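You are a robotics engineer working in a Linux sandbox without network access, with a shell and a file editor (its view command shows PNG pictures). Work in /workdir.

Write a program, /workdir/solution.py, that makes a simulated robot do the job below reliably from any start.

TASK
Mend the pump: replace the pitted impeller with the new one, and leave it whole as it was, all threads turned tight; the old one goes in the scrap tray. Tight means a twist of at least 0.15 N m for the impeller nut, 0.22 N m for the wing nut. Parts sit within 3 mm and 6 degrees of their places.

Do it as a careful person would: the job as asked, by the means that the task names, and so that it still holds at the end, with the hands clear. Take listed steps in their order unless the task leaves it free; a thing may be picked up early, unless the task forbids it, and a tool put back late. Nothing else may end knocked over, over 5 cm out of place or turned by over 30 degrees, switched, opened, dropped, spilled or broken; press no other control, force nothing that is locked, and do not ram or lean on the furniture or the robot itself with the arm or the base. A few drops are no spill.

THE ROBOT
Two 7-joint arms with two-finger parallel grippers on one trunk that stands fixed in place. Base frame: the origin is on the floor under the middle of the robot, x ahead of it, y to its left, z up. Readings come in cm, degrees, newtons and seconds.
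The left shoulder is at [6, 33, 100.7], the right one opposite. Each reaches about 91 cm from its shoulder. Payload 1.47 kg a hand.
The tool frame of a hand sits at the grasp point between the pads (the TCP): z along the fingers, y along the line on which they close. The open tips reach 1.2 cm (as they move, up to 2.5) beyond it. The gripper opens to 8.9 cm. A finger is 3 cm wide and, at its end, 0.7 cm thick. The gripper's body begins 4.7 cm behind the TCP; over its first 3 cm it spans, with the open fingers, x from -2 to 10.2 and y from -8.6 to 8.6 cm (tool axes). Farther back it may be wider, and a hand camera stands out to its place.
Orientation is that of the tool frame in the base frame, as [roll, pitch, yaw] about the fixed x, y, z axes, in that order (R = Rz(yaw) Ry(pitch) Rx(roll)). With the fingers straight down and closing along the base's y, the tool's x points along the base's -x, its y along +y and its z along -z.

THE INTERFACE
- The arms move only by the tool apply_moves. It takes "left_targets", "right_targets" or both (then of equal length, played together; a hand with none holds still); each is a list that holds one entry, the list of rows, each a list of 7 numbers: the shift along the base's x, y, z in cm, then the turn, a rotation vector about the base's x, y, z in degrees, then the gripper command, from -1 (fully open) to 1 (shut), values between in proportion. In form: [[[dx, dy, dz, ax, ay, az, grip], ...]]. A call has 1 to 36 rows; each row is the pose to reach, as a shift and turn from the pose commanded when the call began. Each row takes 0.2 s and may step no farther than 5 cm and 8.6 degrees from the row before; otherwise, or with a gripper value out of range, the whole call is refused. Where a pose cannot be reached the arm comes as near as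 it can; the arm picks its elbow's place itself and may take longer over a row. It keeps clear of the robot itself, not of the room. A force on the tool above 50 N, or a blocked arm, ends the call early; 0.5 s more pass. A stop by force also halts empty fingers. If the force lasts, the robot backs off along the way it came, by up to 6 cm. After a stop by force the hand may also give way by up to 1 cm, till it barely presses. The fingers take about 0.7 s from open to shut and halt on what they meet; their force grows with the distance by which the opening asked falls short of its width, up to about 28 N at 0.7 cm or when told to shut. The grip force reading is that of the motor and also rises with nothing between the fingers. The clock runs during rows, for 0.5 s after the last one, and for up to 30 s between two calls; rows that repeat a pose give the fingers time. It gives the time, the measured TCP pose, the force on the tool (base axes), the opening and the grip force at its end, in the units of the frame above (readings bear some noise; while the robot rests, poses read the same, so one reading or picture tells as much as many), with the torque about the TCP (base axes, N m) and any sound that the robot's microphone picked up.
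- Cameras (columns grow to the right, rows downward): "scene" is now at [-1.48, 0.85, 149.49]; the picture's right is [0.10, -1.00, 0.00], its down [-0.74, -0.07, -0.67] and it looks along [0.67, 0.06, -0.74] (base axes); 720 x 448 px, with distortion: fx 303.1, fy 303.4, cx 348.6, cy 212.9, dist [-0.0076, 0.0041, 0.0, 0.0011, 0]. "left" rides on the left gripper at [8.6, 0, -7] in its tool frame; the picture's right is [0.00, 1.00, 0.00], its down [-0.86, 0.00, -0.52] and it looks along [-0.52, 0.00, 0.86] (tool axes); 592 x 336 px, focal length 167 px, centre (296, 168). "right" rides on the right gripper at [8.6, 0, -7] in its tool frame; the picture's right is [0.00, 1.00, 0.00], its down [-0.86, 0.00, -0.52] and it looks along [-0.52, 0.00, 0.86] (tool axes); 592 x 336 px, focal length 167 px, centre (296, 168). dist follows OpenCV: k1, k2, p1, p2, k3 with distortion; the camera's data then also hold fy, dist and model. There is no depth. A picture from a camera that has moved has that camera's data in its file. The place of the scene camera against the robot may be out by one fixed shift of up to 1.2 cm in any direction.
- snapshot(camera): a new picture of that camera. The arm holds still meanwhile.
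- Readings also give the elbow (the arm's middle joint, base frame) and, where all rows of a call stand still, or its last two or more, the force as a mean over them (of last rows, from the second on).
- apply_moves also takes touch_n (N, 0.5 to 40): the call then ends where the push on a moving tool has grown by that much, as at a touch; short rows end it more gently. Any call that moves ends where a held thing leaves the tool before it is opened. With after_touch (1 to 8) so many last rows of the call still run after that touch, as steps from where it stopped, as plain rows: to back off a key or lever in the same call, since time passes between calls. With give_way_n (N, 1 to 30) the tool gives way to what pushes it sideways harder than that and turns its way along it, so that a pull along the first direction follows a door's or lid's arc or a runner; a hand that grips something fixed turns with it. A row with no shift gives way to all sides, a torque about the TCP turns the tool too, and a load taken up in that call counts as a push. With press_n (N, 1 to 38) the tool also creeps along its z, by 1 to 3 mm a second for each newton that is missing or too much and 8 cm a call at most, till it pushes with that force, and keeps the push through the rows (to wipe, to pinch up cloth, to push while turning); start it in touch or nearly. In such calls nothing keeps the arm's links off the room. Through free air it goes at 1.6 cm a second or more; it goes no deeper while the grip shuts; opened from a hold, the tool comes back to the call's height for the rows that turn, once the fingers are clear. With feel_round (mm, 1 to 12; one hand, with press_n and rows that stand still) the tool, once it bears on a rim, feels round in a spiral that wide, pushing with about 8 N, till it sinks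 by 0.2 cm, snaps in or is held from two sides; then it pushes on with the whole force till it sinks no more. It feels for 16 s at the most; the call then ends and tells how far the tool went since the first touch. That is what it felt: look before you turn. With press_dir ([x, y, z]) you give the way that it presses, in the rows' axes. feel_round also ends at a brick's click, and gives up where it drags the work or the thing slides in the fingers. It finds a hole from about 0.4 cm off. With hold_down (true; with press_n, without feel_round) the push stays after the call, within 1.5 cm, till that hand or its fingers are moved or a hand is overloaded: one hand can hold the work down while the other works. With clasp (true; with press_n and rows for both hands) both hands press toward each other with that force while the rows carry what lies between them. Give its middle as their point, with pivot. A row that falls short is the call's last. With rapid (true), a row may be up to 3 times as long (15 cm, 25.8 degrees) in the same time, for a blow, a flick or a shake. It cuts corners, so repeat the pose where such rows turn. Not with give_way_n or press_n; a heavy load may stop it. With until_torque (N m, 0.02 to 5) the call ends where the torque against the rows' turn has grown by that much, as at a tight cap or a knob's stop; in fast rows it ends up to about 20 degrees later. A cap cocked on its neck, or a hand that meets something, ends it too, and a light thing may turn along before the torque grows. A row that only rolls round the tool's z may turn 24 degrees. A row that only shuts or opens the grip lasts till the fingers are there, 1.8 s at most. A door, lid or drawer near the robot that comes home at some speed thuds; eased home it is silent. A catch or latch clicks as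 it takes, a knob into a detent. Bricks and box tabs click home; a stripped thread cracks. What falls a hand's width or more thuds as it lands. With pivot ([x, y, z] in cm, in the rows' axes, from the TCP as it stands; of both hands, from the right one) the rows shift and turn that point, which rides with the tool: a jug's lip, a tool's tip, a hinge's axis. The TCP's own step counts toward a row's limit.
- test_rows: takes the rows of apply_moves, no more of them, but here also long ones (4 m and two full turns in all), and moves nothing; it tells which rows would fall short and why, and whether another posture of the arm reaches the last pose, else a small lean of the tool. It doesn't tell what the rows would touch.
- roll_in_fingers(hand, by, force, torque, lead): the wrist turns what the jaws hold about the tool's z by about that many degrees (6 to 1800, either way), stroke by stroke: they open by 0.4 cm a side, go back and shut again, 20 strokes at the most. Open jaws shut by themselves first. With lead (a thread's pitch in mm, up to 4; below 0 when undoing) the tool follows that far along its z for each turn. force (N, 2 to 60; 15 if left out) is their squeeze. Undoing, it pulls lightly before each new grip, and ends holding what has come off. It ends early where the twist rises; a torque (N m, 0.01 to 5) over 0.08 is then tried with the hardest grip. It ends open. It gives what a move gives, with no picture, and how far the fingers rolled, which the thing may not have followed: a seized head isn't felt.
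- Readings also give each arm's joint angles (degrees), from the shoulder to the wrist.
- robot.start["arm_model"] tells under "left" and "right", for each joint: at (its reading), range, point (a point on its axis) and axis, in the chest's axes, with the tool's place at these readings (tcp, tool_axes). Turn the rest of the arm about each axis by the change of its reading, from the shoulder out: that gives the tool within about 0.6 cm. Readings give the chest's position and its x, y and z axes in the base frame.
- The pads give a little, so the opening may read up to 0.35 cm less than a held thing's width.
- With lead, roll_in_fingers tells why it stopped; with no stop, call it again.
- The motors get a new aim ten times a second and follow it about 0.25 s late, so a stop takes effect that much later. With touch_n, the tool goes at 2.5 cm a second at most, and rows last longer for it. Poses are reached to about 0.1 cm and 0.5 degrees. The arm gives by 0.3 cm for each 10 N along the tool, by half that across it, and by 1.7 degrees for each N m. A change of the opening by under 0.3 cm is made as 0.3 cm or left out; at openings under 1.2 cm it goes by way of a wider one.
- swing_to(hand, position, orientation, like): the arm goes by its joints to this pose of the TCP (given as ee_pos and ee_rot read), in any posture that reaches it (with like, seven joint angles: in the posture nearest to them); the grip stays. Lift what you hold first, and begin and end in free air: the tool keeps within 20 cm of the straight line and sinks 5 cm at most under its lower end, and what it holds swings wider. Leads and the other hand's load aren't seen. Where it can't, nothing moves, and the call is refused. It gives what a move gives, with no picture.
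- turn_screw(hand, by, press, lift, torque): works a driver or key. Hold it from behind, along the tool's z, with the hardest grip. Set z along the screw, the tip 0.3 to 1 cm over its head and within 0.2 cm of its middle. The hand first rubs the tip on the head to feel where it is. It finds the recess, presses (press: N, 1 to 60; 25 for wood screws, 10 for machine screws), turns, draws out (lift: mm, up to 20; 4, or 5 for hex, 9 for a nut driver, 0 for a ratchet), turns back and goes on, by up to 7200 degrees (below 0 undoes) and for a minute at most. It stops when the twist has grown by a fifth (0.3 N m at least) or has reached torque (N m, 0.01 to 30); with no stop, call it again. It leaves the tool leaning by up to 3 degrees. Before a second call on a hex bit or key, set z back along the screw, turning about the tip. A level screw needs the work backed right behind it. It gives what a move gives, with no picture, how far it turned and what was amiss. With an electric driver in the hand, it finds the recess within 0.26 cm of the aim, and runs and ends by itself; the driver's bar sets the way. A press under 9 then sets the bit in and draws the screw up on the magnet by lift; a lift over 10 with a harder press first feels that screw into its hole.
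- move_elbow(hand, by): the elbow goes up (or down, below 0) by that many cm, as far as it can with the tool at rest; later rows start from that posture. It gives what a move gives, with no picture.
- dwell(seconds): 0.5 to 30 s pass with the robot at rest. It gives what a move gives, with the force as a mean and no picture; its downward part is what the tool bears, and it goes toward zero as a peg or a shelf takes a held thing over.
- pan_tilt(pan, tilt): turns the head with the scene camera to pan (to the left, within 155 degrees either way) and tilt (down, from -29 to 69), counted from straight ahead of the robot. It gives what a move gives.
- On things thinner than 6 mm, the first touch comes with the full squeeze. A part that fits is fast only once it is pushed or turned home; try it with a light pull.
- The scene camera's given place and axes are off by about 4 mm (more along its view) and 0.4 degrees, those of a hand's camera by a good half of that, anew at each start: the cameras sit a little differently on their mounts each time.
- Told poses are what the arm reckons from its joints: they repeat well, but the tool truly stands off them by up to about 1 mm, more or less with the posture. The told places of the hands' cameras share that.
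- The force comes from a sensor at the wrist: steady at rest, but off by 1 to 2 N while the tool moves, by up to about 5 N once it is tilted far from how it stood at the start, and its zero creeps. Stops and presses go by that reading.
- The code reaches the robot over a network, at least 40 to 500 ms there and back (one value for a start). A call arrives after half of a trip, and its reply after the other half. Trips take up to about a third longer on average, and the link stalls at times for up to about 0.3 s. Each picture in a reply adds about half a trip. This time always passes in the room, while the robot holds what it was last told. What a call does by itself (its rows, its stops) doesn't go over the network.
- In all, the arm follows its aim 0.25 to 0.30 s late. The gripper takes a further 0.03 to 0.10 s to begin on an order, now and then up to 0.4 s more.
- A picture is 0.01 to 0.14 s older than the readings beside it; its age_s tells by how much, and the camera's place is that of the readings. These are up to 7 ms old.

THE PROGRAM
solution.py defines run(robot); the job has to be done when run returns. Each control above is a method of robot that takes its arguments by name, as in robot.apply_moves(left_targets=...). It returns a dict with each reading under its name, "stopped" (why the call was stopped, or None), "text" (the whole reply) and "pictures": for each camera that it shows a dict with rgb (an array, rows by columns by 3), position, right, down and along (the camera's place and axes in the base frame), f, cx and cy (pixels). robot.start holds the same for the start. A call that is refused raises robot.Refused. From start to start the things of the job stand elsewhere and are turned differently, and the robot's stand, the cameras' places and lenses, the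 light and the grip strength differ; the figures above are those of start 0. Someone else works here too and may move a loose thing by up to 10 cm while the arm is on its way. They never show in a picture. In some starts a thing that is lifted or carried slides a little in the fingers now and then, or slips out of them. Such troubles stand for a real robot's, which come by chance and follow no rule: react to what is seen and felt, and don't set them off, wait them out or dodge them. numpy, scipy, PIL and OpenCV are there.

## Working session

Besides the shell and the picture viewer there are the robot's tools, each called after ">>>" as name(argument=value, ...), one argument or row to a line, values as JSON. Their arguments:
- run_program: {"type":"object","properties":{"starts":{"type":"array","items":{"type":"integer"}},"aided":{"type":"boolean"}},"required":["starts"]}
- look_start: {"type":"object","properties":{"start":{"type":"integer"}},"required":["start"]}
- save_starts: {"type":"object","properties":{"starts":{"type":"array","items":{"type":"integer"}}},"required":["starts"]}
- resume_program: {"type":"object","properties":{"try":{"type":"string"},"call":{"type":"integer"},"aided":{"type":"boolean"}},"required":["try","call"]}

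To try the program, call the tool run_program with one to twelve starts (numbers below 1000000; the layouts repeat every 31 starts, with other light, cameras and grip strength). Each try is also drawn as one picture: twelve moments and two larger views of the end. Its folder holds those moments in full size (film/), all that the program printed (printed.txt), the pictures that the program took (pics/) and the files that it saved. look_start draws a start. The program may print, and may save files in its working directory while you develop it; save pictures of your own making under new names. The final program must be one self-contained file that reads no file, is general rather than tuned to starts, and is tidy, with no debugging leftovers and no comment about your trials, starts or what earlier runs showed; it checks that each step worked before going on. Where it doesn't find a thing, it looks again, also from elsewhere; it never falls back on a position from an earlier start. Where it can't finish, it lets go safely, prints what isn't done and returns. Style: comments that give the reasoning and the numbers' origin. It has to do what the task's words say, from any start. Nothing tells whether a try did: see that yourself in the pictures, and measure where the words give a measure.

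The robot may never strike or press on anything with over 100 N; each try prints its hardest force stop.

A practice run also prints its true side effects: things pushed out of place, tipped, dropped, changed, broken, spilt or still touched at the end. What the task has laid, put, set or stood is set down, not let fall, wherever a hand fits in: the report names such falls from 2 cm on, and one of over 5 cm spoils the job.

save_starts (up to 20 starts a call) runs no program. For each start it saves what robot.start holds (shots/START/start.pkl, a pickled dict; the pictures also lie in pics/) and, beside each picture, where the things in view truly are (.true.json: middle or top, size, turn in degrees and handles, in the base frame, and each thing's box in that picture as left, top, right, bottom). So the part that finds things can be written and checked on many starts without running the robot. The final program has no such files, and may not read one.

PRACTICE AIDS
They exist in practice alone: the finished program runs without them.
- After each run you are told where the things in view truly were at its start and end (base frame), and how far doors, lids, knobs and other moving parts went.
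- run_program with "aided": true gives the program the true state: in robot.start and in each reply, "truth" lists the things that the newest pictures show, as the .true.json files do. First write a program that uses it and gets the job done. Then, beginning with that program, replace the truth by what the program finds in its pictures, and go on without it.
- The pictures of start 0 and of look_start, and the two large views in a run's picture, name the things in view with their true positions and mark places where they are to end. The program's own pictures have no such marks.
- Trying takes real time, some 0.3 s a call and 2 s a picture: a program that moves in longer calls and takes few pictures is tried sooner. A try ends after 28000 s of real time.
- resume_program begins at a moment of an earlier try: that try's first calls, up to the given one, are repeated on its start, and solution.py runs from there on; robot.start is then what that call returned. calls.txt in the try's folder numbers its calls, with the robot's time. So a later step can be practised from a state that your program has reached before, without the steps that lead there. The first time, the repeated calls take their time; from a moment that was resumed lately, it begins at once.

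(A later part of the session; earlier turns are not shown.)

```bash
cd /workdir && cat src/3_vision.py
```

```text
# ----------------------------------------------------------------------------------------------
# Seeing
# ----------------------------------------------------------------------------------------------

# Colours are told apart by u = log(R/G) and v = log(G/B), which shadows leave alone. The bench top
# fills most of every picture and serves as the colour card: each picture is balanced so that the
# wood has its usual colour.
WOOD_U, WOOD_V = 0.22, 0.34


def ramp(x, zero, one):
    return np.clip((x - zero) / (one - zero), 0, 1)


def sample(image, pixels):
    """The image between its pixels, 0 outside of it."""
    pixels = np.float32(pixels)
    return cv2.remap(image, pixels[..., 0], pixels[..., 1], cv2.INTER_LINEAR)


def fill(mask, corners):
    hull = cv2.convexHull(np.float32(np.clip(corners, -1e4, 1e4)))
    cv2.fillConvexPoly(mask, np.int32(np.round(hull * 16)), 1, shift=4)


class View:
    """One picture with its camera.

    mount: the correction of the told camera, as a shift and a turn in the camera's own axes.
    hand: TCP, tool rotation and opening, if the camera rides on a hand that hides part of the view.
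    """

    def __init__(self, picture, mount=np.zeros(6), hand=None):
        self.rgb = np.float32(picture["rgb"])
        self.told_place = np.array(picture["position"], float)
        self.told_axes = Rotation.from_matrix(
            np.array([picture["right"], picture["down"], picture["along"]], float).T).as_matrix()
        self.focal = np.array([picture["f"], picture.get("fy", picture["f"])], float)
        self.centre = np.array([picture["cx"], picture["cy"]], float)
        self.lens = picture.get("dist")
        self.remount(mount)
        self.clear = self._unhidden(hand)
        self._balance()
        self._colours = {}

    def remount(self, mount):
        self.place = self.told_place + self.told_axes @ mount[:3]
        self.axes = self.told_axes @ Rotation.from_rotvec(mount[3:], degrees=True).as_matrix()

    def project(self, points):
        seen = (np.asarray(points, float) - self.place) @ self.axes
        xy = seen[..., :2] / np.maximum(seen[..., 2:], 0.05)
        if self.lens is not None:
            k1, k2, p1, p2, k3 = self.lens
            xy = np.clip(xy, -2, 2)
            x, y = xy[..., 0], xy[..., 1]
            r = x * x + y * y
            radial = 1 + r * (k1 + r * (k2 + r * k3))
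            xy = np.stack([x * radial + 2 * p1 * x * y + p2 * (r + 2 * x * x),
                           y * radial + p1 * (r + 2 * y * y) + 2 * p2 * x * y], -1)
        return self.centre + self.focal * xy

    def _unhidden(self, hand):
        """1 where the picture shows the room, 0 on the hand's own fingers and body."""
        hidden = np.zeros(self.rgb.shape[:2], np.uint8)
        if hand is not None:
            tcp, rotation, opening = hand
            pad, tip = opening / 2, finger_reach(opening)
            bodies = [box((-9, 2.3), (-9, 9), (-4.4, -5))]
            for side in (-1, 1):
                fingertip = box((-1.6, 1.6), side * np.array([pad - 0.1, pad + 0.9]), (tip + 0.1, tip - 4))
                finger = box((-1.7, 1.7), side * np.array([pad, pad + 1.6]), (tip - 1.4, tip - 6))
                knuckle = box((-2, 2), side * np.array([pad - 0.1, pad + 2.4]), (tip - 3.6,))
                root = box((-2, 2), side * np.array([1.5, pad + 5]), (-4.7,))
                bodies += [fingertip, finger, np.vstack([knuckle, root])]
            for body in bodies:
                fill(hidden, self.project(rotation.apply(body) + tcp))
        hidden[[0, 1, -2, -1], :] = hidden[:, [0, 1, -2, -1]] = 1
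        return np.float32(1 - hidden)

    def without(self, things):
        """This view with some things, each given as (solids, pose), counted as hidden."""
        hidden = np.zeros(self.clear.shape, np.uint8)
        for solids, pose in things:
            for solid in solids:
                corners = placed(np.vstack([solid, solid - 0.5 * UP]), pose)
                if ((corners - self.place) @ self.axes[:, 2]).min() > 1:
                    fill(hidden, self.project(corners))
        return self._limited(1 - cv2.dilate(hidden, np.ones((5, 5), np.uint8)))

    def of_bench(self):
        """This view with all beyond the bench counted as hidden: the floor is as grey as steel."""
        ground = np.uint8(np.maximum(self.colour("wood"), self.colour("red")) * self.clear > 0.5)
        ground = cv2.morphologyEx(ground, cv2.MORPH_OPEN, np.ones((3, 3), np.uint8))
        count, labels, stats, _ = cv2.connectedComponentsWithStats(ground)
        areas = stats[1:, cv2.CC_STAT_AREA]
        bench = np.zeros(ground.shape, np.uint8)
        if count > 1:
            fill(bench, np.argwhere(np.isin(labels, 1 + np.flatnonzero(areas > 0.01 * areas.max())))[:, ::-1])
        return self._limited(bench)

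    def _limited(self, mask):
        view = copy.copy(self)
        view.clear = self.clear * mask
        return view

    def _balance(self):
        logs = np.log(cv2.GaussianBlur(self.rgb, (0, 0), 0.8) + 3)
        u, v = logs[..., 0] - logs[..., 1], logs[..., 1] - logs[..., 2]
        # The wood is the commonest brown; its colour is so even that the mode is sharp. Under a warm
        # cast grey things look brown too, so the deeper browns count for more.
        brown = (self.clear > 0) & (abs(u - WOOD_U) < 0.17) & (abs(v - WOOD_V) < 0.19) & (logs[..., 1] > 3.5)
        wood = np.array([WOOD_U, WOOD_V, np.log(100)])
        if brown.sum() > 500:
            counts, us, vs = np.histogram2d(u[brown], v[brown], bins=34, weights=np.exp(5 * (u + v)[brown]))
            i, j = np.unravel_index(cv2.GaussianBlur(counts, (0, 0), 1).argmax(), counts.shape)
            brown &= (abs(u - us[i:i + 2].mean()) < 0.05) & (abs(v - vs[j:j + 2].mean()) < 0.06)
            wood = np.array([np.median(channel[brown]) for channel in (u, v, logs[..., 1])])
        self.u, self.v = np.float32(u - wood[0] + WOOD_U), np.float32(v - wood[1] + WOOD_V)
        self.light = np.float32(np.exp(logs[..., 1] - wood[2]))
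        self.rgb = cv2.GaussianBlur(self.rgb, (0, 0), 0.6) / np.float32(np.exp(wood[2]))

    def colour(self, name):
        """How surely each pixel has that colour, from 0 to 1. Limits lie midway between colours."""
        if name not in self._colours:
            u, v, light = self.u, self.v, self.light
            tests = {
                "wood": lambda: [ramp(abs(u - WOOD_U), 0.1, 0.05), ramp(abs(v - WOOD_V), 0.14, 0.08),
                                 ramp(light, 0.3, 0.45)],
                "steel": lambda: [ramp(u + 0.6 * v, 0.36, 0.22), ramp(u, -0.24, -0.12),
                                  ramp(v, -0.25, -0.1), ramp(light, 0.2, 0.35)],
                "brass": lambda: [ramp(v - 0.12 * np.minimum(1, 2 - light), 0.36, 0.62), ramp(u, -0.15, 0),
                                  ramp(u, 0.95, 0.75)],
                # Rust has the hue of the wood at 0.6 of its brightness. On a log scale that step is
                # the same in the light and in the hand's shadow.
                "rust": lambda: [ramp(np.log(light), 0, -1), ramp(u, -0.1, 0.03), ramp(u, 0.75, 0.55),
                                 ramp(v, 0.85, 0.65)],
                "red": lambda: [ramp(u, 0.5, 0.8), ramp(v, 0.55, 0.35)],
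                "green": lambda: [ramp(u, -0.2, -0.4), ramp(v, 0.05, 0.2)],
                "blue": lambda: [ramp(u, -0.15, -0.35), ramp(v, -0.05, -0.2)],
            }[name]()
            self._colours[name] = np.float32(np.min(tests, axis=0))
        return self._colours[name]

    def from_above(self, image, middle, z, half, step):
        """The image as a map of the level z: rows run along x, columns along y."""
        offsets = step * np.arange(-round(half / step), round(half / step) + 1)
        x, y = np.meshgrid(middle[0] + offsets, middle[1] + offsets, indexing="ij")
        return sample(image, self.project(np.stack([x, y, np.full_like(x, z)], -1)))

    def onto_level(self, points, z):
        """Where the sight lines through these points meet the level z."""
        rays = points - self.place
        return self.place[:2] + rays[:, :2] * ((z - self.place[2]) / np.minimum(rays[:, 2:], -0.5))


def match(views, shape, near, radius, avoid=(), turn=None):
    """Search a level for a part, within radius of the pose near. Gives the score and the pose.

    The score is the share of the part's colour inside its outline less that in a band round it:
    1 for a clean sight. Hidden pixels count for neither. avoid lists (place, radius) to leave out.
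    """
    step = max(0.06, shape.radius / 30, radius / 160)
    band = max(2, round(min(0.8, 0.45 * shape.radius) / step))
    margin = round((shape.radius + 1.5 * shape.height) / step) + band
    span = max(1, round(radius / step))
    level = near[2] + shape.level
    half = (span + margin) * step
    maps = [[view.from_above(image, near, level, half, step)
             for image in (view.clear, view.clear * (2 * view.colour(shape.colour) - 1))] for view in views]
    offsets = step * np.arange(-span, span + 1)
    x, y = np.meshgrid(near[0] + offsets, near[1] + offsets, indexing="ij")
    outside = np.hypot(x - near[0], y - near[1]) > radius + step
    for place, clearing in avoid:
        outside |= np.hypot(x - place[0], y - place[1]) < clearing
    best = (-1.0, np.array(near, float))
    turn = turn or shape.period
    for yaw in near[3] + (np.arange(-turn / 2, turn / 2, shape.period / 24) if shape.period else np.zeros(1)):
        pose = np.append(near[:3], yaw)
        scores = 0
        for view, (clear, votes) in zip(views, maps):
            inner = np.zeros((2 * margin + 1,) * 2, np.uint8)
            for solid in shape.solids:
                fill(inner, (view.onto_level(placed(solid, pose), level) - near[:2])[:, ::-1] / step + margin)
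            outer = cv2.dilate(inner, cv2.getStructuringElement(cv2.MORPH_ELLIPSE, (2 * band + 1,) * 2)) - inner
            for sign, zone in ((0.5, inner), (-0.5, outer)):
                zone = np.float32(zone / max(1, zone.sum()))
                seen = np.maximum(cv2.matchTemplate(clear, zone, cv2.TM_CCORR), 0.45)
                scores = scores + sign * cv2.matchTemplate(votes, zone, cv2.TM_CCORR) / seen / len(views)
        scores[outside] = -1
        i, j = np.unravel_index(scores.argmax(), scores.shape)
        if scores[i, j] > best[0]:
            best = (float(scores[i, j]), pose + [offsets[i], offsets[j], 0, 0])
    return best


def along_outline(view, corners, pose):
    """Points 1.5 px apart on the outline of a convex body, with the outward normals in the picture."""
    pixels = view.project(placed(corners, pose))
    order = cv2.convexHull(np.float32(pixels), returnPoints=False)[:, 0]
    order = np.append(order, order[0])
    sides = np.diff(pixels[order], axis=0)
    lengths = np.maximum(np.linalg.norm(sides, axis=1), 1e-6)
    ends = np.append(0, np.cumsum(lengths))
    spots = np.arange(0.5, ends[-1], max(1.5, ends[-1] / 400))
    k = np.searchsorted(ends, spots, side="right") - 1
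    share = ((spots - ends[k]) / lengths[k])[:, None]
    points = corners[order[k]] * (1 - share) + corners[order[k + 1]] * share
    normals = sides[k][:, ::-1] * [1, -1] / lengths[k, None]
    normals *= np.sign(np.sum(normals * (pixels[order[k]] - pixels.mean(0)), axis=1))[:, None]
    return points, normals


def find_edges(view, shape, pose, reach):
    """Pair points on the part's outline and holes with the edges within reach (px) of them.

    Gives the points in the part's frame, their normals, the edges' pixels and a weight for each.
    """
    steps = np.arange(-reach - 2, reach + 2.1, 0.5)
    covers = []
    for solid in shape.solids:
        covers.append(np.zeros(view.clear.shape, np.float32))
        fill(covers[-1], view.project(placed(solid, pose)))
    covered = np.sum(covers, axis=0)
    # A hole counts where it faces the camera and covers a few pixels.
    holes = [hole for hole in shape.holes if cv2.contourArea(np.float32(view.project(placed(hole, pose))), True) < -6]
    found = []
    for index, corners in enumerate(shape.solids + holes):
        points, normals = along_outline(view, corners, pose)
        if not len(points):
            continue
        pixels = view.project(placed(points, pose))
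        across = pixels[:, None] + steps[:, None] * normals[:, None]
        rgb = sample(view.rgb, across)
        slope = np.linalg.norm(rgb[:, 6:-2] - rgb[:, 2:-6], axis=2)
        if index < len(covers):
            visible = sample(covered - covers[index], (pixels + 1.5 * normals)[None])[0] < 0.1
            inside = sample(view.colour(shape.colour), across)
        else:
            visible = True
            inside = -np.log(rgb.sum(2) + 0.1)
        visible = visible & (sample(view.clear, pixels[:, None] + [[-1.5], [1.5]] * normals[:, None]).min(1) > 0.9)
        # The colour says which edge is the part's; the steepest slope says just where it lies.
        drop = np.clip(inside[:, :-8] - inside[:, 8:], 0, 1)
        merit = slope * drop * np.exp(-0.5 * (steps[4:-4] / reach) ** 2)
        rows, k = np.arange(len(points)), merit.argmax(1)
        window = np.exp(-0.5 * (steps[4:-4] - steps[4:-4][k, None]) ** 2 / 1.2 ** 2) * slope ** 2
        shift = window @ steps[4:-4] / (window.sum(1) + 1e-9)
        weights = ramp(drop[rows, k], 0.2, 0.6) * ramp(slope[rows, k], 0.03, 0.12)
        found.append([part[visible] for part in (points, normals, pixels + shift[:, None] * normals, weights)])
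    return [np.concatenate(parts) for parts in zip(*found)]


def fit(views, shape, pose, freedom, mount=None):
    """Fit a part's pose to the edges in one or more views. Gives pose, share of fitting edges, mount.

    freedom: how far x, y, z and yaw may be off. With mount, the camera's mount is fitted too; it
    is told to about 0.25 cm and 0.25 degrees.
    """
    start = np.append(pose, np.zeros(6) if mount is None else mount)
    prior = np.append(pose, np.zeros(6))
    spread = np.append(freedom, np.full(6, 0.0 if mount is None else 0.25))
    free = spread > 0
    state = start.copy()

    def misses(values, edges):
        state[free] = values
        result = []
        for view, (points, normals, pixels, _) in zip(views, edges):
            if mount is not None:
                view.remount(state[4:])
            result.append(np.sum((view.project(placed(points, state[:4])) - pixels) * normals, axis=1))
        return np.concatenate(result)

    def costs(values, edges, weights, scale):
        miss = misses(values, edges)
        # Neighbouring edge points err alike, so each counts for little against the prior.
        return np.append(0.5 * weights * miss / np.sqrt(1 + abs(miss) / scale),
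                         (values - prior[free]) / spread[free])

    for reach in (5, 3.5, 2.5, 2):
        edges = [find_edges(view, shape, state[:4], reach) for view in views]
        weights = np.concatenate([edge[3] for edge in edges])
        if weights.sum() < 8:
            return np.array(pose, float), 0.0, mount
        values = least_squares(costs, state[free], args=(edges, weights, reach / 8), max_nfev=12).x
        miss = misses(values, edges)
    return state[:4], float(np.mean((abs(miss) < 1) & (weights > 0.3))), state[4:]


def vane_yaw(views, pose):
    """The yaw of an impeller (it repeats every 60 degrees) and how well its vanes show, up to 6.

    Each vane's top is lighter than the flank that faces the camera. The vanes lie a little
    behind the corners of the six-sided bore, and are swept back.
    """
    top = np.linspace([0.51, 1.5, 0.93], [0.72, 3.2, 0.93], 12)
    yaws = pose[3] + np.arange(-30, 30, 0.5)
    scores = np.zeros(len(yaws))
    for view in views:
        light = np.log(view.rgb[..., :2].sum(2) + 0.1)
        for i, yaw in enumerate(yaws):
            for vane in range(6):
                turned = np.append(pose[:3], yaw + 60 * vane)
                facing = np.sign((view.place - placed(top[6], turned))[:2] @ heading(turned[3]))
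                pixels = view.project(placed([top, top + [0.17 * facing, 0, -0.48]], turned))
                upper, lower = sample(light, pixels)
                scores[i] += np.tanh(4 * np.mean((upper - lower) * sample(view.clear, pixels).min(0)))
    peak = yaws[scores.argmax()]
    offsets = wrap(yaws - peak, 60)
    weights = np.maximum(scores - 0.6 * scores.max(), 1e-9) * (abs(offsets) < 6)
    return peak + weights @ offsets / weights.sum(), scores.max() / len(views)


class BenchMap:
    """The bench from above, as the head's camera shows it. An earlier map fills in what an arm hides."""

    MIDDLE, HALF, STEP = np.array([60.0, 0.0]), 65.0, 0.5

    def __init__(self, view, z, earlier=None):
        self.view, self.z = view, z
        offsets = np.arange(-self.HALF, self.HALF + 0.1, self.STEP)
        self.places = np.stack(np.meshgrid(offsets, offsets, indexing="ij"), -1) + self.MIDDLE
        # The bench's front face is of the same wood as its top, but much darker.
        bare = self.layer("wood") & (view.from_above(view.light, self.MIDDLE, z, self.HALF, self.STEP) > 0.68)
        count, labels, stats, _ = cv2.connectedComponentsWithStats(np.uint8(bare))
        self.bare = labels == 1 + np.argmax(stats[1:, cv2.CC_STAT_AREA]) if count > 1 else bare
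        if earlier is not None:
            self.bare |= (earlier.bare > 0) & ~self.layer("red") & ~self.layer("brass")
        # Specks of a cell or two are stains.
        self.bare = cv2.morphologyEx(np.uint8(self.bare), cv2.MORPH_CLOSE, np.ones((3, 3), np.uint8))
        self._room = self.STEP * cv2.distanceTransform(self.bare, cv2.DIST_L2, 5)

    def layer(self, colour):
        return self.view.from_above(self.view.colour(colour), self.MIDDLE, self.z, self.HALF, self.STEP) > 0.5

    def room(self, places):
        """How far the bare bench extends round each of these places."""
        cells = np.int32(np.round((places[..., :2] - self.MIDDLE + self.HALF) / self.STEP))
        cells = np.clip(cells, 0, len(self._room) - 1)
        return self._room[cells[..., 0], cells[..., 1]]

    def pumps(self):
        """Places that may be the pump, the likeliest first.

        It is green on a blue plate and has bench round it, which the leaflet's drawings have not.
        """
        green, blue = self.layer("green"), self.layer("blue")
        painted = cv2.morphologyEx(np.uint8(green | blue), cv2.MORPH_CLOSE, np.ones((5, 5), np.uint8))
        count, labels = cv2.connectedComponents(painted)
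        found = []
        for label in range(1, count):
            blob = labels == label
            rim = (cv2.dilate(np.uint8(blob), np.ones((9, 9), np.uint8)) > 0) & ~blob
            score = min((blob & green).sum(), (blob & blue).sum()) * self.bare[rim].mean() * self.STEP ** 2
            if score > 2:
                found.append((score, self.places[blob].mean(0)))
        return [place for _, place in sorted(found, key=lambda entry: -entry[0])]

    def leaflet(self, pump):
        """Points on the leaflet: a white card that stands behind the pump and leans back by 20 degrees."""
        x, y = np.moveaxis(self.places - pump[:2], -1, 0)
        # The pump's own top, as grey as the card, shows up to 16 cm behind its foot.
        white = self.layer("steel") & (x > 8) & (abs(y) < 32) & ((x > 17) | (abs(y) > 11))
        white = cv2.morphologyEx(np.uint8(white), cv2.MORPH_OPEN, np.ones((3, 3), np.uint8))
        columns = np.flatnonzero(white.any(0))[::3]
        feet = self.places[white.argmax(0)[columns], columns]
        return np.array([[x + 0.36 * up, y, self.z + up] for x, y in feet for up in range(0, 24, 2)]).reshape(-1, 3)
```

```bash
cd /workdir && cat src/4_motion.py
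```

```text
# ----------------------------------------------------------------------------------------------
# Moving
# ----------------------------------------------------------------------------------------------

FULL_OPENING = 8.87
# The hand camera's told place and its right, down and along, in the tool frame.
CAMERA_PLACE = np.array([8.56, 0, -7.05])
CAMERA_AXES = np.array([[0, 1, 0], [-0.856, 0, -0.517], [-0.517, 0, 0.856]])


class Trouble(Exception):
    """A step did not work out; it may on another try."""


def tool_rotation(yaw, tilt=0.0):
    """Fingers down. At yaw 0 the camera is on the robot's side; a tilt swings the fingers toward it."""
    return Rotation.from_euler("yz", [180 + tilt, yaw], degrees=True)


def grip_for(opening):
    return 1 - 2 * min(opening / FULL_OPENING, 1)


def clearance(tcp, rotation, opening, points):
    """The least distance from these points to the hand's fingers, knuckles, body and wrist; below 0 inside."""
    pad, tip = opening / 2, finger_reach(opening)
    lows = np.array([[-1.6, -pad - 1.6, -5], [-2, -pad - 4.5, -5], [-2, -8.6, -8], [-4.5, -8.6, -30]])
    highs = np.array([[1.6, pad + 1.6, tip], [2, pad + 4.5, tip - 3.6], [10.2, 8.6, -4.7], [11.5, 8.6, -7.7]])
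    local = rotation.inv().apply(points - tcp)[:, None]
    beyond = np.maximum(lows - local, local - highs)
    return float((np.linalg.norm(np.maximum(beyond, 0), axis=2) + np.minimum(beyond.max(2), 0)).min())


class Hand:
    """One arm with its gripper and camera."""

    def __init__(self, robot, side):
        self.robot, self.side, self.reading = robot, side, robot.start
        self.sign = 1 if side == "left" else -1
        self.shoulder = np.add(robot.start["chest position"], robot.start["arm_model"][side]["point"][0])
        # The camera's told place is steadier than the TCP's reading and stands a little off it.
        self.offsets = []
        # Rows count from the commanded pose, so that is kept track of.
        self.aim, self.aim_rotation, self.grip = self.position, self.rotation, -1.0
        self.mount = np.zeros(6)
        self.zero = 0.0
        self.pump = None  # the pump's pose as this arm measures it; each arm errs in its own way
        self.part = None  # what it carries
        self.hold = None  # that part's foot in the tool frame, and its yaw against the hand's
        self.resting = False

    def read(self, name):
        return np.array(self.reading[f"{self.side}_{name}"], float)

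    @property
    def position(self):
        return self.read("ee_pos") + (np.mean(self.offsets, axis=0) if self.offsets else 0)

    @property
    def rotation(self):
        return Rotation.from_euler("xyz", self.read("ee_rot"), degrees=True)

    @property
    def opening(self):
        return float(self.read("grip_width"))

    @property
    def pull(self):
        """How hard something holds the tool down. The sensor's zero creeps, so it is taken anew at each look."""
        return float(self.zero - self.read("force")[2])

    def bearing(self, place):
        return float(np.degrees(np.arctan2(place[1] - self.shoulder[1], place[0] - self.shoulder[0])))

    @property
    def yaw(self):
        """The commanded yaw, unwrapped. The wrist can turn from 20 to 340 degrees past the bearing."""
        across = self.aim_rotation.apply([0, 1, 0])
        rough = self.bearing(self.aim) + 180 + self.sign * self.read("joint angles")[6]
        return rough + wrap(np.degrees(np.arctan2(-across[0], across[1])) - rough)

    @property
    def tilt(self):
        return float(np.degrees(np.arcsin(self.aim_rotation.apply([1, 0, 0])[2])))

    def yaws(self, place, yaw, period):
        """The yaws that the wrist can take at that place, whole periods from the given one."""
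        least = self.bearing(place) + 20
        return np.arange(least + (yaw - least) % period, least + 320, period)

    def shortfall(self, tcp, rotation):
        """By how much that pose is out of reach, measured on the level.

        From the arm's model: the wrist's middle lies 24.7 cm behind the TCP and 7.6 cm toward the
        shoulder, and with the elbow still a little bent it gets 64.4 cm from the shoulder.
        """
        wrist = tcp - 24.7 * rotation.apply(UP) - self.shoulder
        return float(np.hypot(wrist[0], wrist[1]) - 7.6 - np.sqrt(max(64.4 ** 2 - wrist[2] ** 2, 0)))

    def play(self, rows, **stops):
        """Run the rows and say why they stopped, if they did."""
        rows = np.array(rows, float)
        self.resting = False
        self.reading = self.robot.apply_moves(**{f"{self.side}_targets": [rows.tolist()]}, **stops)
        stopped, text = self.reading["stopped"] or "", self.reading["text"]
        self.grip = rows[-1, 6]
        fell_short = "out of reach" in text and np.linalg.norm(self.aim + rows[-1, :3] - self.position) > 0.5
        if "lies on the row's line" in text:
            way = rows[-1, :3] / max(np.linalg.norm(rows[-1, :3]), 1e-9)
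            self.aim = self.aim + way * ((self.position - self.aim) @ way)
        elif stopped or "out of reach" in text or "press_n" in stops:
            self.aim, self.aim_rotation = self.position, self.rotation
        else:
            self.aim = self.aim + rows[-1, :3]
            self.aim_rotation = Rotation.from_rotvec(rows[-1, 3:6], degrees=True) * self.aim_rotation
        if self.part and ("left the tool" in stopped or self.opening < 0.25):
            # Once the fingers have shut it shows whether they still have it, if only by a wing.
            part, self.part = self.part, None
            self.play([[0, 0, 0, 0, 0, 0, 1]] * 3)
            self.part = part if self.opening > 0.25 else None
            raise Trouble("it has shifted in the fingers" if self.part else "it slipped out of the fingers")
        if stopped and not stops:
            raise Trouble(f"the arm {stopped}")
        if fell_short and not stopped:
            raise Trouble("the arm fell short")
        return stopped

    def swing(self, place, yaw, tilt=0.0):
        """Go by the joints, to the posture with the elbow up and the whole arm in one upright plane."""
        rotation, bearing = tool_rotation(yaw, tilt), self.bearing(place)
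        like = [-self.sign * bearing, 35, 0, 80, 0, 70, self.sign * (yaw - bearing - 180)]
        place = np.array(place, float)
        place[:2] -= max(0, self.shortfall(place, rotation)) * heading(bearing)
        self.resting = False
        self.reading = self.robot.swing_to(hand=self.side, position=place.tolist(), like=like,
                                           orientation=rotation.as_euler("xyz", degrees=True).tolist())
        self.aim, self.aim_rotation = self.position, self.rotation
        if self.reading["stopped"]:
            raise Trouble(f"the arm {self.reading['stopped']}")
        self.aim_rotation = rotation

    @property
    def wound(self):
        """Rolling the wrist makes the elbow wander sideways, which in the end takes a joint to its stop."""
        return abs(self.read("joint angles")[2]) > 60

    def glide(self, place=None, yaw=None, tilt=None):
        """Go through free air in a straight line, easing in and out. What is out of reach is drawn in."""
        start = np.array([*self.aim, self.yaw, self.tilt])
        goal = np.array([*(self.aim if place is None else place), self.yaw if yaw is None else yaw,
                         self.tilt if tilt is None else tilt])
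        askew = (tool_rotation(*start[3:]).inv() * self.aim_rotation).as_rotvec(degrees=True)
        way = goal - start
        # Easing makes the longest step 1.57 times the mean, which has to stay under 5 cm and 8.6 degrees.
        steps = max(np.linalg.norm(way[:3]) / 2.6, (np.linalg.norm(way[3:]) + np.linalg.norm(askew)) / 5.2, 1)
        calls = int(np.ceil(steps / 32))
        count = int(np.ceil(steps / calls))
        for call in range(calls):
            rows = []
            for share in (call + (1 - np.cos(np.pi * np.arange(1, count + 1) / count)) / 2) / calls:
                state = start + share * way
                rotation = tool_rotation(*state[3:]) * Rotation.from_rotvec((1 - share) * askew, degrees=True)
                tcp = state[:3]
                tcp[:2] -= max(0, self.shortfall(tcp, rotation)) * heading(self.bearing(tcp))
                rows.append([*(tcp - self.aim), *(rotation * self.aim_rotation.inv()).as_rotvec(degrees=True),
                             self.grip])
            self.play(rows)

    def feel_to(self, z, force, step=0.25):
        """Go straight up or down to the height z. True if something stopped it with that force."""
        while abs(z - self.aim[2]) > 0.02:
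            way = np.clip(z - self.aim[2], -36 * step, 36 * step)
            count = min(36, int(np.ceil(abs(way) / step)))
            if self.play([[0, 0, way * i / count, 0, 0, 0, self.grip] for i in range(1, count + 1)], touch_n=force):
                return True
            if abs(way) < 36 * step:
                break
        return False

    def roll(self, angle, rise=0.0, step=22.5):
        """Rows that roll the tool about the upright while it rises."""
        count = max(1, int(np.ceil(abs(angle) / step)))
        return [[0, 0, rise * i / count, 0, 0, angle * i / count, self.grip] for i in range(1, count + 1)]

    def feel_round(self):
        """Bear on a rim and circle until the held part sinks over what it has to go on."""
        self.play([[0, 0, 0, 0, 0, 0, self.grip]] * 3, press_n=8, feel_round=4)

    def open(self, opening):
        self.part = None
        if self.grip != grip_for(opening):
            self.play([[0, 0, 0, 0, 0, 0, grip_for(opening)]])

    def close(self, part):
        self.play([[0, 0, 0, 0, 0, 0, 1]])
        self.check_grip(part)

    def check_grip(self, part):
        if abs(self.opening - part.width) > 0.25:
            raise Trouble(f"the fingers closed to {self.opening:.1f} cm, not to its {part.width:.1f}")

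    def carry(self, part, pose):
        """Note that the part is held, and how. The fingers centre it on the line along which they close."""
        self.part = part
        self.hold = np.append(self.aim_rotation.inv().apply(pose[:3] - self.aim) * [1, 0, 1], pose[3] - self.yaw)

    def carried_pose(self):
        return np.append(self.aim + self.aim_rotation.apply(self.hold[:3]), self.yaw + self.hold[3])

    def look(self):
        """A picture from the hand's camera. The hand has to be free, since its place is taken from it."""
        picture = self.robot.snapshot(camera=self.side)["pictures"][self.side]
        rotation = Rotation.from_matrix(
            np.array([picture["right"], picture["down"], picture["along"]]).T @ CAMERA_AXES)
        self.aim = picture["position"] - rotation.apply(CAMERA_PLACE)
        self.offsets.append(self.aim - self.read("ee_pos"))
        self.zero = self.read("force")[2]
        return View(picture, self.mount, (self.aim, rotation, self.opening))
```

```bash
cd /workdir && sed -n 1,380p src/5_job.py
```

```text
# ----------------------------------------------------------------------------------------------
# The job
# ----------------------------------------------------------------------------------------------

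# A workbench's usual height. It only serves to aim the first look; the true one is felt.
USUAL_BENCH = 74.0
# With the TCP this high over the bench, the fingers and what they hold pass over the pump.
TRAVEL = 15.5
# Leaning the fingers outward adds about 0.4 cm of reach for each degree.
TILTS = (0, 5, 10, 15, 20, 25)
# In a steep tilt the wrist passes its dead point, which works only with the whole arm in one plane.
# Past the steepest, the gripper's body would meet the bench before the fingertips.
STEEP, STEEPEST = 30, 68
# The arm gives by this much under about 6 N: a pull that tells a free nut from one that is held.
PULL = 0.35
TRIES = 6


class Job:
    def __init__(self, robot):
        self.robot = robot
        self.hands = [Hand(robot, "left"), Hand(robot, "right")]
        self.hand = self.hands[0]  # the one at work
        self.wing_nuts = [Part("wing nut", WING_NUT, (x, 0, 0.9, 0), width=1.6, opening=4.6, bite=0.3,
                               grip_yaw=0, thread=0.81, tight=0.22) for x in (-STUD_SPAN, STUD_SPAN)]
        self.cover = Part("cover", COVER, (0, 0, 0, 0), width=4.22, opening=5.5, bite=1.66, grip_yaw=90)
        self.nut = Part("impeller nut", NUT, (0, 0, 1, 0), width=2.2, opening=3.4, bite=0.3, thread=0.65, tight=0.15)
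        self.old = Part("pitted impeller", OLD_IMPELLER, (0, 0, -1.6, 0), width=2.2, opening=3.8, bite=1.24)
        self.new = Part("new impeller", NEW_IMPELLER, (0, 0, -1.6, 0), width=2.2, opening=3.8, bite=1.24)
        self.parts = [*self.wing_nuts, self.cover, self.nut, self.old, self.new]
        for nut in self.wing_nuts:
            nut.may_lie(WING_NUT, 1, 3, (0, 0))
            nut.may_lie(WING_NUT, 1.5, 5.2, (90, 97))
        self.cover.may_lie(COVER, 2.4, 6.2, (0, 0), *[(spin, tilt) for spin in (0, 45, 90, 135) for tilt in (9, 18)])
        self.nut.may_lie(NUT, 1, 3.6, (0, 0))
        self.nut.may_lie(WHOLE_NUT, 1.4, 3.6, (0, 57), (0, 90), (0, 180))
        for impeller in self.old, self.new:
            impeller.may_lie(impeller.shape, 1.94, 4.2, (0, 0), (0, 14), (0, 28))
        self.bench = USUAL_BENCH
        self.pump = self.tray = self.map = None
        self.leaflet = np.empty((0, 3))

    def run(self):
        steps = [("find the pump, the tray and the new impeller", self.survey, None),
                 *[("take off a wing nut", self.take_off, nut) for nut in self.wing_nuts],
                 ("take off the cover", self.take_off, self.cover),
                 ("see how the impeller sits on its shaft", self.read_shaft, None),
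                 ("take off the impeller nut", self.take_off, self.nut),
                 ("put the pitted impeller in the scrap tray", self.scrap, self.old),
                 ("fit the new impeller", self.put_on, self.new),
                 ("tighten the impeller nut", self.screw_on, self.nut),
                 ("fit the cover", self.put_on, self.cover),
                 *[("tighten a wing nut", self.screw_on, nut) for nut in self.wing_nuts]]
        while steps and self.insist(*steps[0]):
            steps.pop(0)
        self.insist("take the hands away", self.withdraw, None)
        print("Not done: " + "; ".join(step[0] for step in steps) + "." if steps else "The pump is mended.")

    def insist(self, name, step, part):
        """Try a step until it has worked. After a trouble the part is set down and looked for anew."""
        for attempt in range(TRIES):
            try:
                if attempt:
                    self.let_go()
                if attempt and part:
                    self.search(part)
                step(part) if part else step()
                return True
            except (Trouble, self.robot.Refused) as trouble:
                print(f"Trouble in the step '{name}': {trouble}.")
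        return False

    def let_go(self):
        """Leave the working hand empty and high, with nothing let fall."""
        hand, part = self.hand, self.hand.part
        try:
            if part:
                self.park(hand, part)
        except Trouble:
            if hand.part:
                hand.feel_to(self.bench + 2, 5)
        hand.open(max(3.4, part.opening if part else hand.opening + 1.2 * (hand.grip == 1)))
        self.rise(hand)

    def withdraw(self):
        self.let_go()
        for hand in self.hands:
            self.rest(hand)

    # Getting about ----------------------------------------------------------------------------

    def rise(self, hand):
        if hand.aim[2] < self.bench + TRAVEL - 0.3:
            hand.glide([*hand.aim[:2], self.bench + TRAVEL])
        if hand.tilt > STEEP:
            hand.glide(tilt=0)

    def rest(self, hand):
        """In front of its shoulder the hand is out of the other's way and out of the head's view."""
        if not hand.resting:
            self.rise(hand)
            place = hand.shoulder + [34, 5 * hand.sign, 2]
            hand.glide(place, hand.bearing(place) + np.clip(hand.yaw - hand.bearing(hand.aim), 30, 330), 0)
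            hand.resting = True

    def travel(self, hand, place, yaw=None, tilt=0, height=TRAVEL):
        """Go over a place. Without a yaw the wrist stays as it is, unless it is near its stop."""
        for other in self.hands:
            if other is not hand:
                self.rest(other)
        self.hand = hand
        self.rise(hand)
        if yaw is None:
            yaw = hand.bearing(place) + np.clip(hand.yaw - hand.bearing(hand.aim), 40, 320)
        if tilt > STEEP or not hand.part and (hand.resting or hand.wound):
            # A swing may sag by 5 cm.
            hand.glide([*hand.aim[:2], max(hand.aim[2], self.bench + TRAVEL + 5)])
            hand.swing([place[0], place[1], self.bench + TRAVEL + 5], yaw, 0 if tilt > STEEP else tilt)
        hand.glide([place[0], place[1], self.bench + height], yaw, tilt)

    def nearest(self, place, hands=None):
        return min(hands or self.hands, key=lambda hand: distance(hand.shoulder, place))

    def seat(self, part, hand=None):
        """The part's pose on the pump, for fine work as that hand has measured it."""
        pump = hand.pump if hand else self.pump
        return np.append(placed(part.seat[:3], pump), pump[3] + part.seat[3])

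    def fitters(self, part):
        """The hands that can work upright over the part's seat, the nearest first."""
        seat = self.seat(part)
        hands = sorted((hand for hand in self.hands if hand.pump is not None),
                       key=lambda hand: distance(hand.shoulder, seat))
        over = np.append(seat[:2], self.bench + TRAVEL)
        return hands[:1] + [hand for hand in hands[1:] if hand.shortfall(over, tool_rotation(0)) <= 0]

    def on_pump(self, part):
        return distance(part.pose, self.seat(part)) < 1 and part.pose[2] > self.bench + 3

    def in_tray(self, place):
        offset = Rotation.from_euler("z", -self.tray[3], degrees=True).apply([*(place[:2] - self.tray[:2]), 0])
        return abs(offset[0]) < 7 and abs(offset[1]) < 5.5

    def others(self, part):
        return [other for other in self.parts if other is not part.upright and other.pose is not None]

    def obstacles(self, part):
        return np.vstack([placed(PUMP_BODY, self.pump), placed(TRAY_RIM, self.tray), self.leaflet,
                          *[placed(np.vstack(other.shape.solids), other.pose) for other in self.others(part)]])

    def stance(self, hand, part, foot, tilts=(0,), least=0.4, held=False):
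        """The best TCP, yaw and tilt for taking the part there, or leaving it if held. None if there is none.

        It has to be within reach and keep the hand at least that far from everything else. Room
        counts up to 3 cm; a tilt, a long turn and a wrist near its stop count against it.
        """
        points = self.obstacles(part)
        if foot[2] > self.bench + 3:
            # For a part that lies on the pump, only what stands out over its top counts.
            points, least = points[points[:, 2] > self.pump[2] + 1], -2
        if held or part.grip_yaw is None:
            yaws = hand.yaws(foot, hand.yaw, 15)
        else:
            yaws = hand.yaws(foot, foot[3] + part.grip_yaw, 360 if part.tilt else 180)
        found = []
        for tilt in tilts:
            for yaw in [hand.bearing(foot) + 180] if tilt > STEEP else yaws:
                rotation = tool_rotation(yaw, tilt)
                tcp = foot[:3] - rotation.apply(hand.hold[:3]) if held else part.grasp_point(foot, rotation)
                wrist = abs(yaw - hand.bearing(foot) - 180)
                if hand.shortfall(tcp + 4 * UP, rotation) > 0 or (tilt > 1 and wrist > 70):
                    continue
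                gap = min(clearance(tcp + up * UP, rotation, part.opening, points) for up in (0, 3, 6))
                if gap >= least:
                    turn = abs(yaw - hand.yaw) / (30 if held else 400)
                    merit = min(gap, 3) - abs(tilt) / 10 - turn - max(0, wrist - 130) / 40
                    found.append((merit, tcp, yaw, tilt))
        return max(found, key=lambda entry: entry[0])[1:] if found else None

    # Finding things ---------------------------------------------------------------------------

    def overview(self):
        return View(self.robot.snapshot(camera="scene")["pictures"]["scene"])

    def overviews(self):
        """Pictures from the head with the arms aside: as it stands, then turned this way and that."""
        for hand in self.hands:
            self.rest(hand)
        yield self.overview()
        for pan in (-25, 25, 0):
            self.robot.pan_tilt(pan=pan, tilt=48)
            yield self.overview()

    def survey(self):
        for view in self.overviews():
            bench = BenchMap(view, self.bench)
            if self.pump is None and not any(self.measure_pump(place) for place in bench.pumps()[:2]):
                continue
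            middle = np.array([*self.pump[:2], self.bench, 0])
            self.map = BenchMap(view, self.bench)
            self.leaflet = self.map.leaflet(middle)
            score, pose = match([view], TRAY, middle, 50)
            if score > 0.4:
                self.tray = pose
                score, pose = match([view], NEW_IMPELLER, middle, 50)
                if score > 0.4:
                    self.new.pose = pose
                else:
                    self.search(self.new)
                return
        raise Trouble("the pump or the tray is not to be seen")

    def measure_pump(self, place):
        """Find the pump's cover near that place, feel its height and measure it with each arm that is needed."""
        hand = self.nearest(place)
        self.travel(hand, place, height=24)
        view = hand.look()
        _, pose = max((match([view], COVER, np.array([*place, self.bench + PUMP_HEIGHT + up, 90]), 8)
                       for up in (-6, -3, 0, 3, 6)), key=lambda found: found[0])
        pose, quality, _ = fit([view], COVER, pose, [1, 1, 2, 8])
        if quality < 0.4:
            return False
        self.bench = pose[2] - PUMP_HEIGHT
        views = self.look_round(hand, pose)
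        pose, _, _ = fit(views, COVER, pose, [1, 1, 1, 5], hand.mount)
        # A camera can't tell its own height on the hand from the pump's, so the fingertips feel for the boss.
        hand.open(3.0)
        level = pose[2] + BOSS_TOP + finger_reach(3.0)
        hand.glide([*pose[:2], level + 1.5])
        if not hand.feel_to(level - 1.2, 3):
            raise Trouble("the fingers did not meet the cover")
        pose[2] = hand.aim[2] - finger_reach(hand.opening) - BOSS_TOP
        self.bench = pose[2] - PUMP_HEIGHT
        self.calibrate(hand, views, pose, 0.0)
        for nut in self.wing_nuts:
            other = self.nearest(placed(nut.seat[:3], pose))
            if other.pump is None:
                self.calibrate(other, self.look_round(other, pose), hand.pump, 0.05)
        self.pump = hand.pump
        for part in self.others(self.new) or self.parts[:-1]:
            part.pose = self.seat(part)
        return True

    def look_round(self, hand, place, opening=FULL_OPENING, height=TRAVEL + 0.5):
        """Views from four sides. A camera's error turns with the wrist, what it sees does not."""
        hand.open(opening)
        views = []
        for turn in sorted((45, 135, 225, 315), reverse=bool(hand.yaw - hand.bearing(hand.aim) > 180)):
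            self.travel(hand, place, hand.bearing(place) + turn, height=max(height, TRAVEL))
            if height < TRAVEL:
                hand.glide([*place[:2], self.bench + height])
            views.append(hand.look())
        return views

    def calibrate(self, hand, views, pose, height_error):
        pose, quality, mount = fit(views, COVER, pose, [0.5, 0.5, height_error, 3], hand.mount)
        if quality < 0.5:
            raise Trouble("the views of the cover do not agree")
        hand.pump, hand.mount = pose, mount

    def read_shaft(self):
        """The shaft's six sides are hidden, but the old impeller's vanes tell how they lie."""
        hand = self.fitters(self.old)[0]
        seat = self.seat(self.old, hand)
        views = []
        for turn in sorted((70, 160), key=lambda turn: abs(hand.bearing(seat) + turn - hand.yaw)):
            self.travel(hand, seat, hand.bearing(seat) + turn)
            views.append(hand.look())
        yaw, score = vane_yaw(views, seat)
        if score < 1.2:
            raise Trouble("its vanes are not to be made out")
        self.old.seat[3] = self.new.seat[3] = yaw - hand.pump[3]

    def lookalikes(self, part):
        return [(other.shape.solids, other.pose) for other in self.others(part)
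                if other.shape.colour == part.shape.colour]

    def bench_view(self, view, part):
        """The view of the bench alone, without the pump and the other parts of that colour."""
        return view.of_bench().without([(PUMP_SOLIDS, self.pump), *self.lookalikes(part)])

    def sight(self, view, part, near, radius):
        """The part's pose if the view shows it standing on the bench within radius of near, else None."""
        view = self.bench_view(view, part)
        if radius > 2:
            # Its outline changes with the place in the picture, so it is matched again where it seems to be.
            _, near = match([view], part.shape, near, radius)
        score, pose = match([view], part.shape, near, 1.5)
        if score < 0.3:
            return None
        pose[2] = self.bench + TRAY_FLOOR * self.in_tray(pose)
        pose, quality, _ = fit([view], part.shape, pose, [0.5, 0.5, 0, 8 * bool(part.shape.period)])
        return pose if quality > (0.55 if radius > 2 else 0.4) else None

    def sight_on_pump(self, hand, view, part):
        """The part's pose if the view shows it on its seat or higher up on its stud or shaft, else None."""
        found = [(0.35, None)]
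        for up in np.arange(0, max(part.thread, STUD_TOP - part.seat[2] - 0.4) + 0.2, 0.4):
            near = np.append(self.seat(part, hand)[:3] + up * UP, part.pose[3])
            score, pose = match([view], part.shape, near, 0.1)
            if score > 0.2:
                pose[:2] = near[:2]
                for _ in range(2):
                    pose, quality, _ = fit([view], part.shape, pose, [0.03, 0.03, 0.4, 8 * bool(part.shape.period)])
                # A fit from far off that has strayed to this height has not settled.
                if abs(pose[2] - near[2]) < 0.45:
                    found.append((quality, pose))
        return max(found, key=lambda entry: entry[0])[1]

    def resight(self, hand, part, radius):
        """See the part again. Gives how far it is from where it was thought to be."""
        view = hand.look()
        pose = self.sight(view, part, part.pose, 1.5)
        if pose is None:
            pose = self.sight(view, part, part.pose, radius)
        if pose is None:
            raise Trouble("it is not where it was")
        moved, part.pose = distance(pose, part.pose), pose
        return moved

    def search(self, part):
        """Find a part again. If it has fallen over or lies on something, stand it on the bench."""
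        for _ in range(6):
            found = self.find(part)
            part.pose = found.pose
            misplaced = part.pose[2] > self.bench + 0.7 or (self.in_tray(part.pose) and part is not self.old)
            if found is part or not (found.tilt or misplaced):
                return
            self.rescue(found)
        raise Trouble("it does not come to stand")

    def find(self, part):
        """Gives the part itself if it is on its stud or shaft, else the posture in which it lies."""
        for hand, place in self.haunts(part):
            if part.pose is not None and hand.pump is not None and distance(place, self.seat(part)) < 2:
                self.travel(hand, place)
                hand.open(FULL_OPENING)
                pose = self.sight_on_pump(hand, hand.look(), part)
                if pose is not None:
                    part.pose = pose
                    return part
            found = self.examine(hand, part, place, 13)
            if found and (part is self.nut or distance(found.pose, place) > 4):
                found = self.examine(self.nearest(found.pose), part, found.pose, 2)
            if found:
                return found
        raise Trouble("it is not to be found")

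    def haunts(self, part):
        """Where to look: under the hand, on the pump, where the head sees the part's like, then all over."""
        if not self.hand.resting:
            yield self.hand, self.hand.aim
        yield self.fitters(part)[0], self.seat(part)
        view, avoid = self.bench_view(next(self.overviews()), part), []
        for _ in range(3):
            _, pose = match([view], part.shape, np.array([*self.pump[:2], self.bench, 0]), 40, avoid)
            avoid.append((pose, 8))
            yield self.nearest(pose), pose
        for y in (-48, -32, -16, 0, 16, 32, 48):
            for x in (-10, 4) if y % 32 else (4, -10):
                place = self.pump[:2] + [x, y]
                yield self.nearest(place), place

    def examine(self, hand, part, place, radius):
        """The posture in which views from all round show the part within radius of a place, or None."""
        # Which end of the impeller nut is its collar shows only from close by.
        low = np.append(place[:2], self.bench + 8)
        close = radius < 3 and part is self.nut and all(
            clearance(low, tool_rotation(yaw), 4, self.obstacles(part)) > 0.5 for yaw in range(0, 360, 20))
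        views = self.look_round(hand, place, 4, 8) if close else self.look_round(hand, place)
        if distance(place, self.tray) < 20:
            score, pose = match(views, TRAY, self.tray, 3)
            if score > 0.4:
                self.tray, _, _ = fit(views, TRAY, pose, [0.5, 0.5, 0, 5])
        levels = [(self.bench, [self.bench_view(view, part) for view in views])]
        if distance(place, self.pump) < radius + 9:
            views = [view.without(self.lookalikes(part)) for view in views]
            levels += [(self.pump[2] + up, views) for up in (-1, 0.5, 2)]
```

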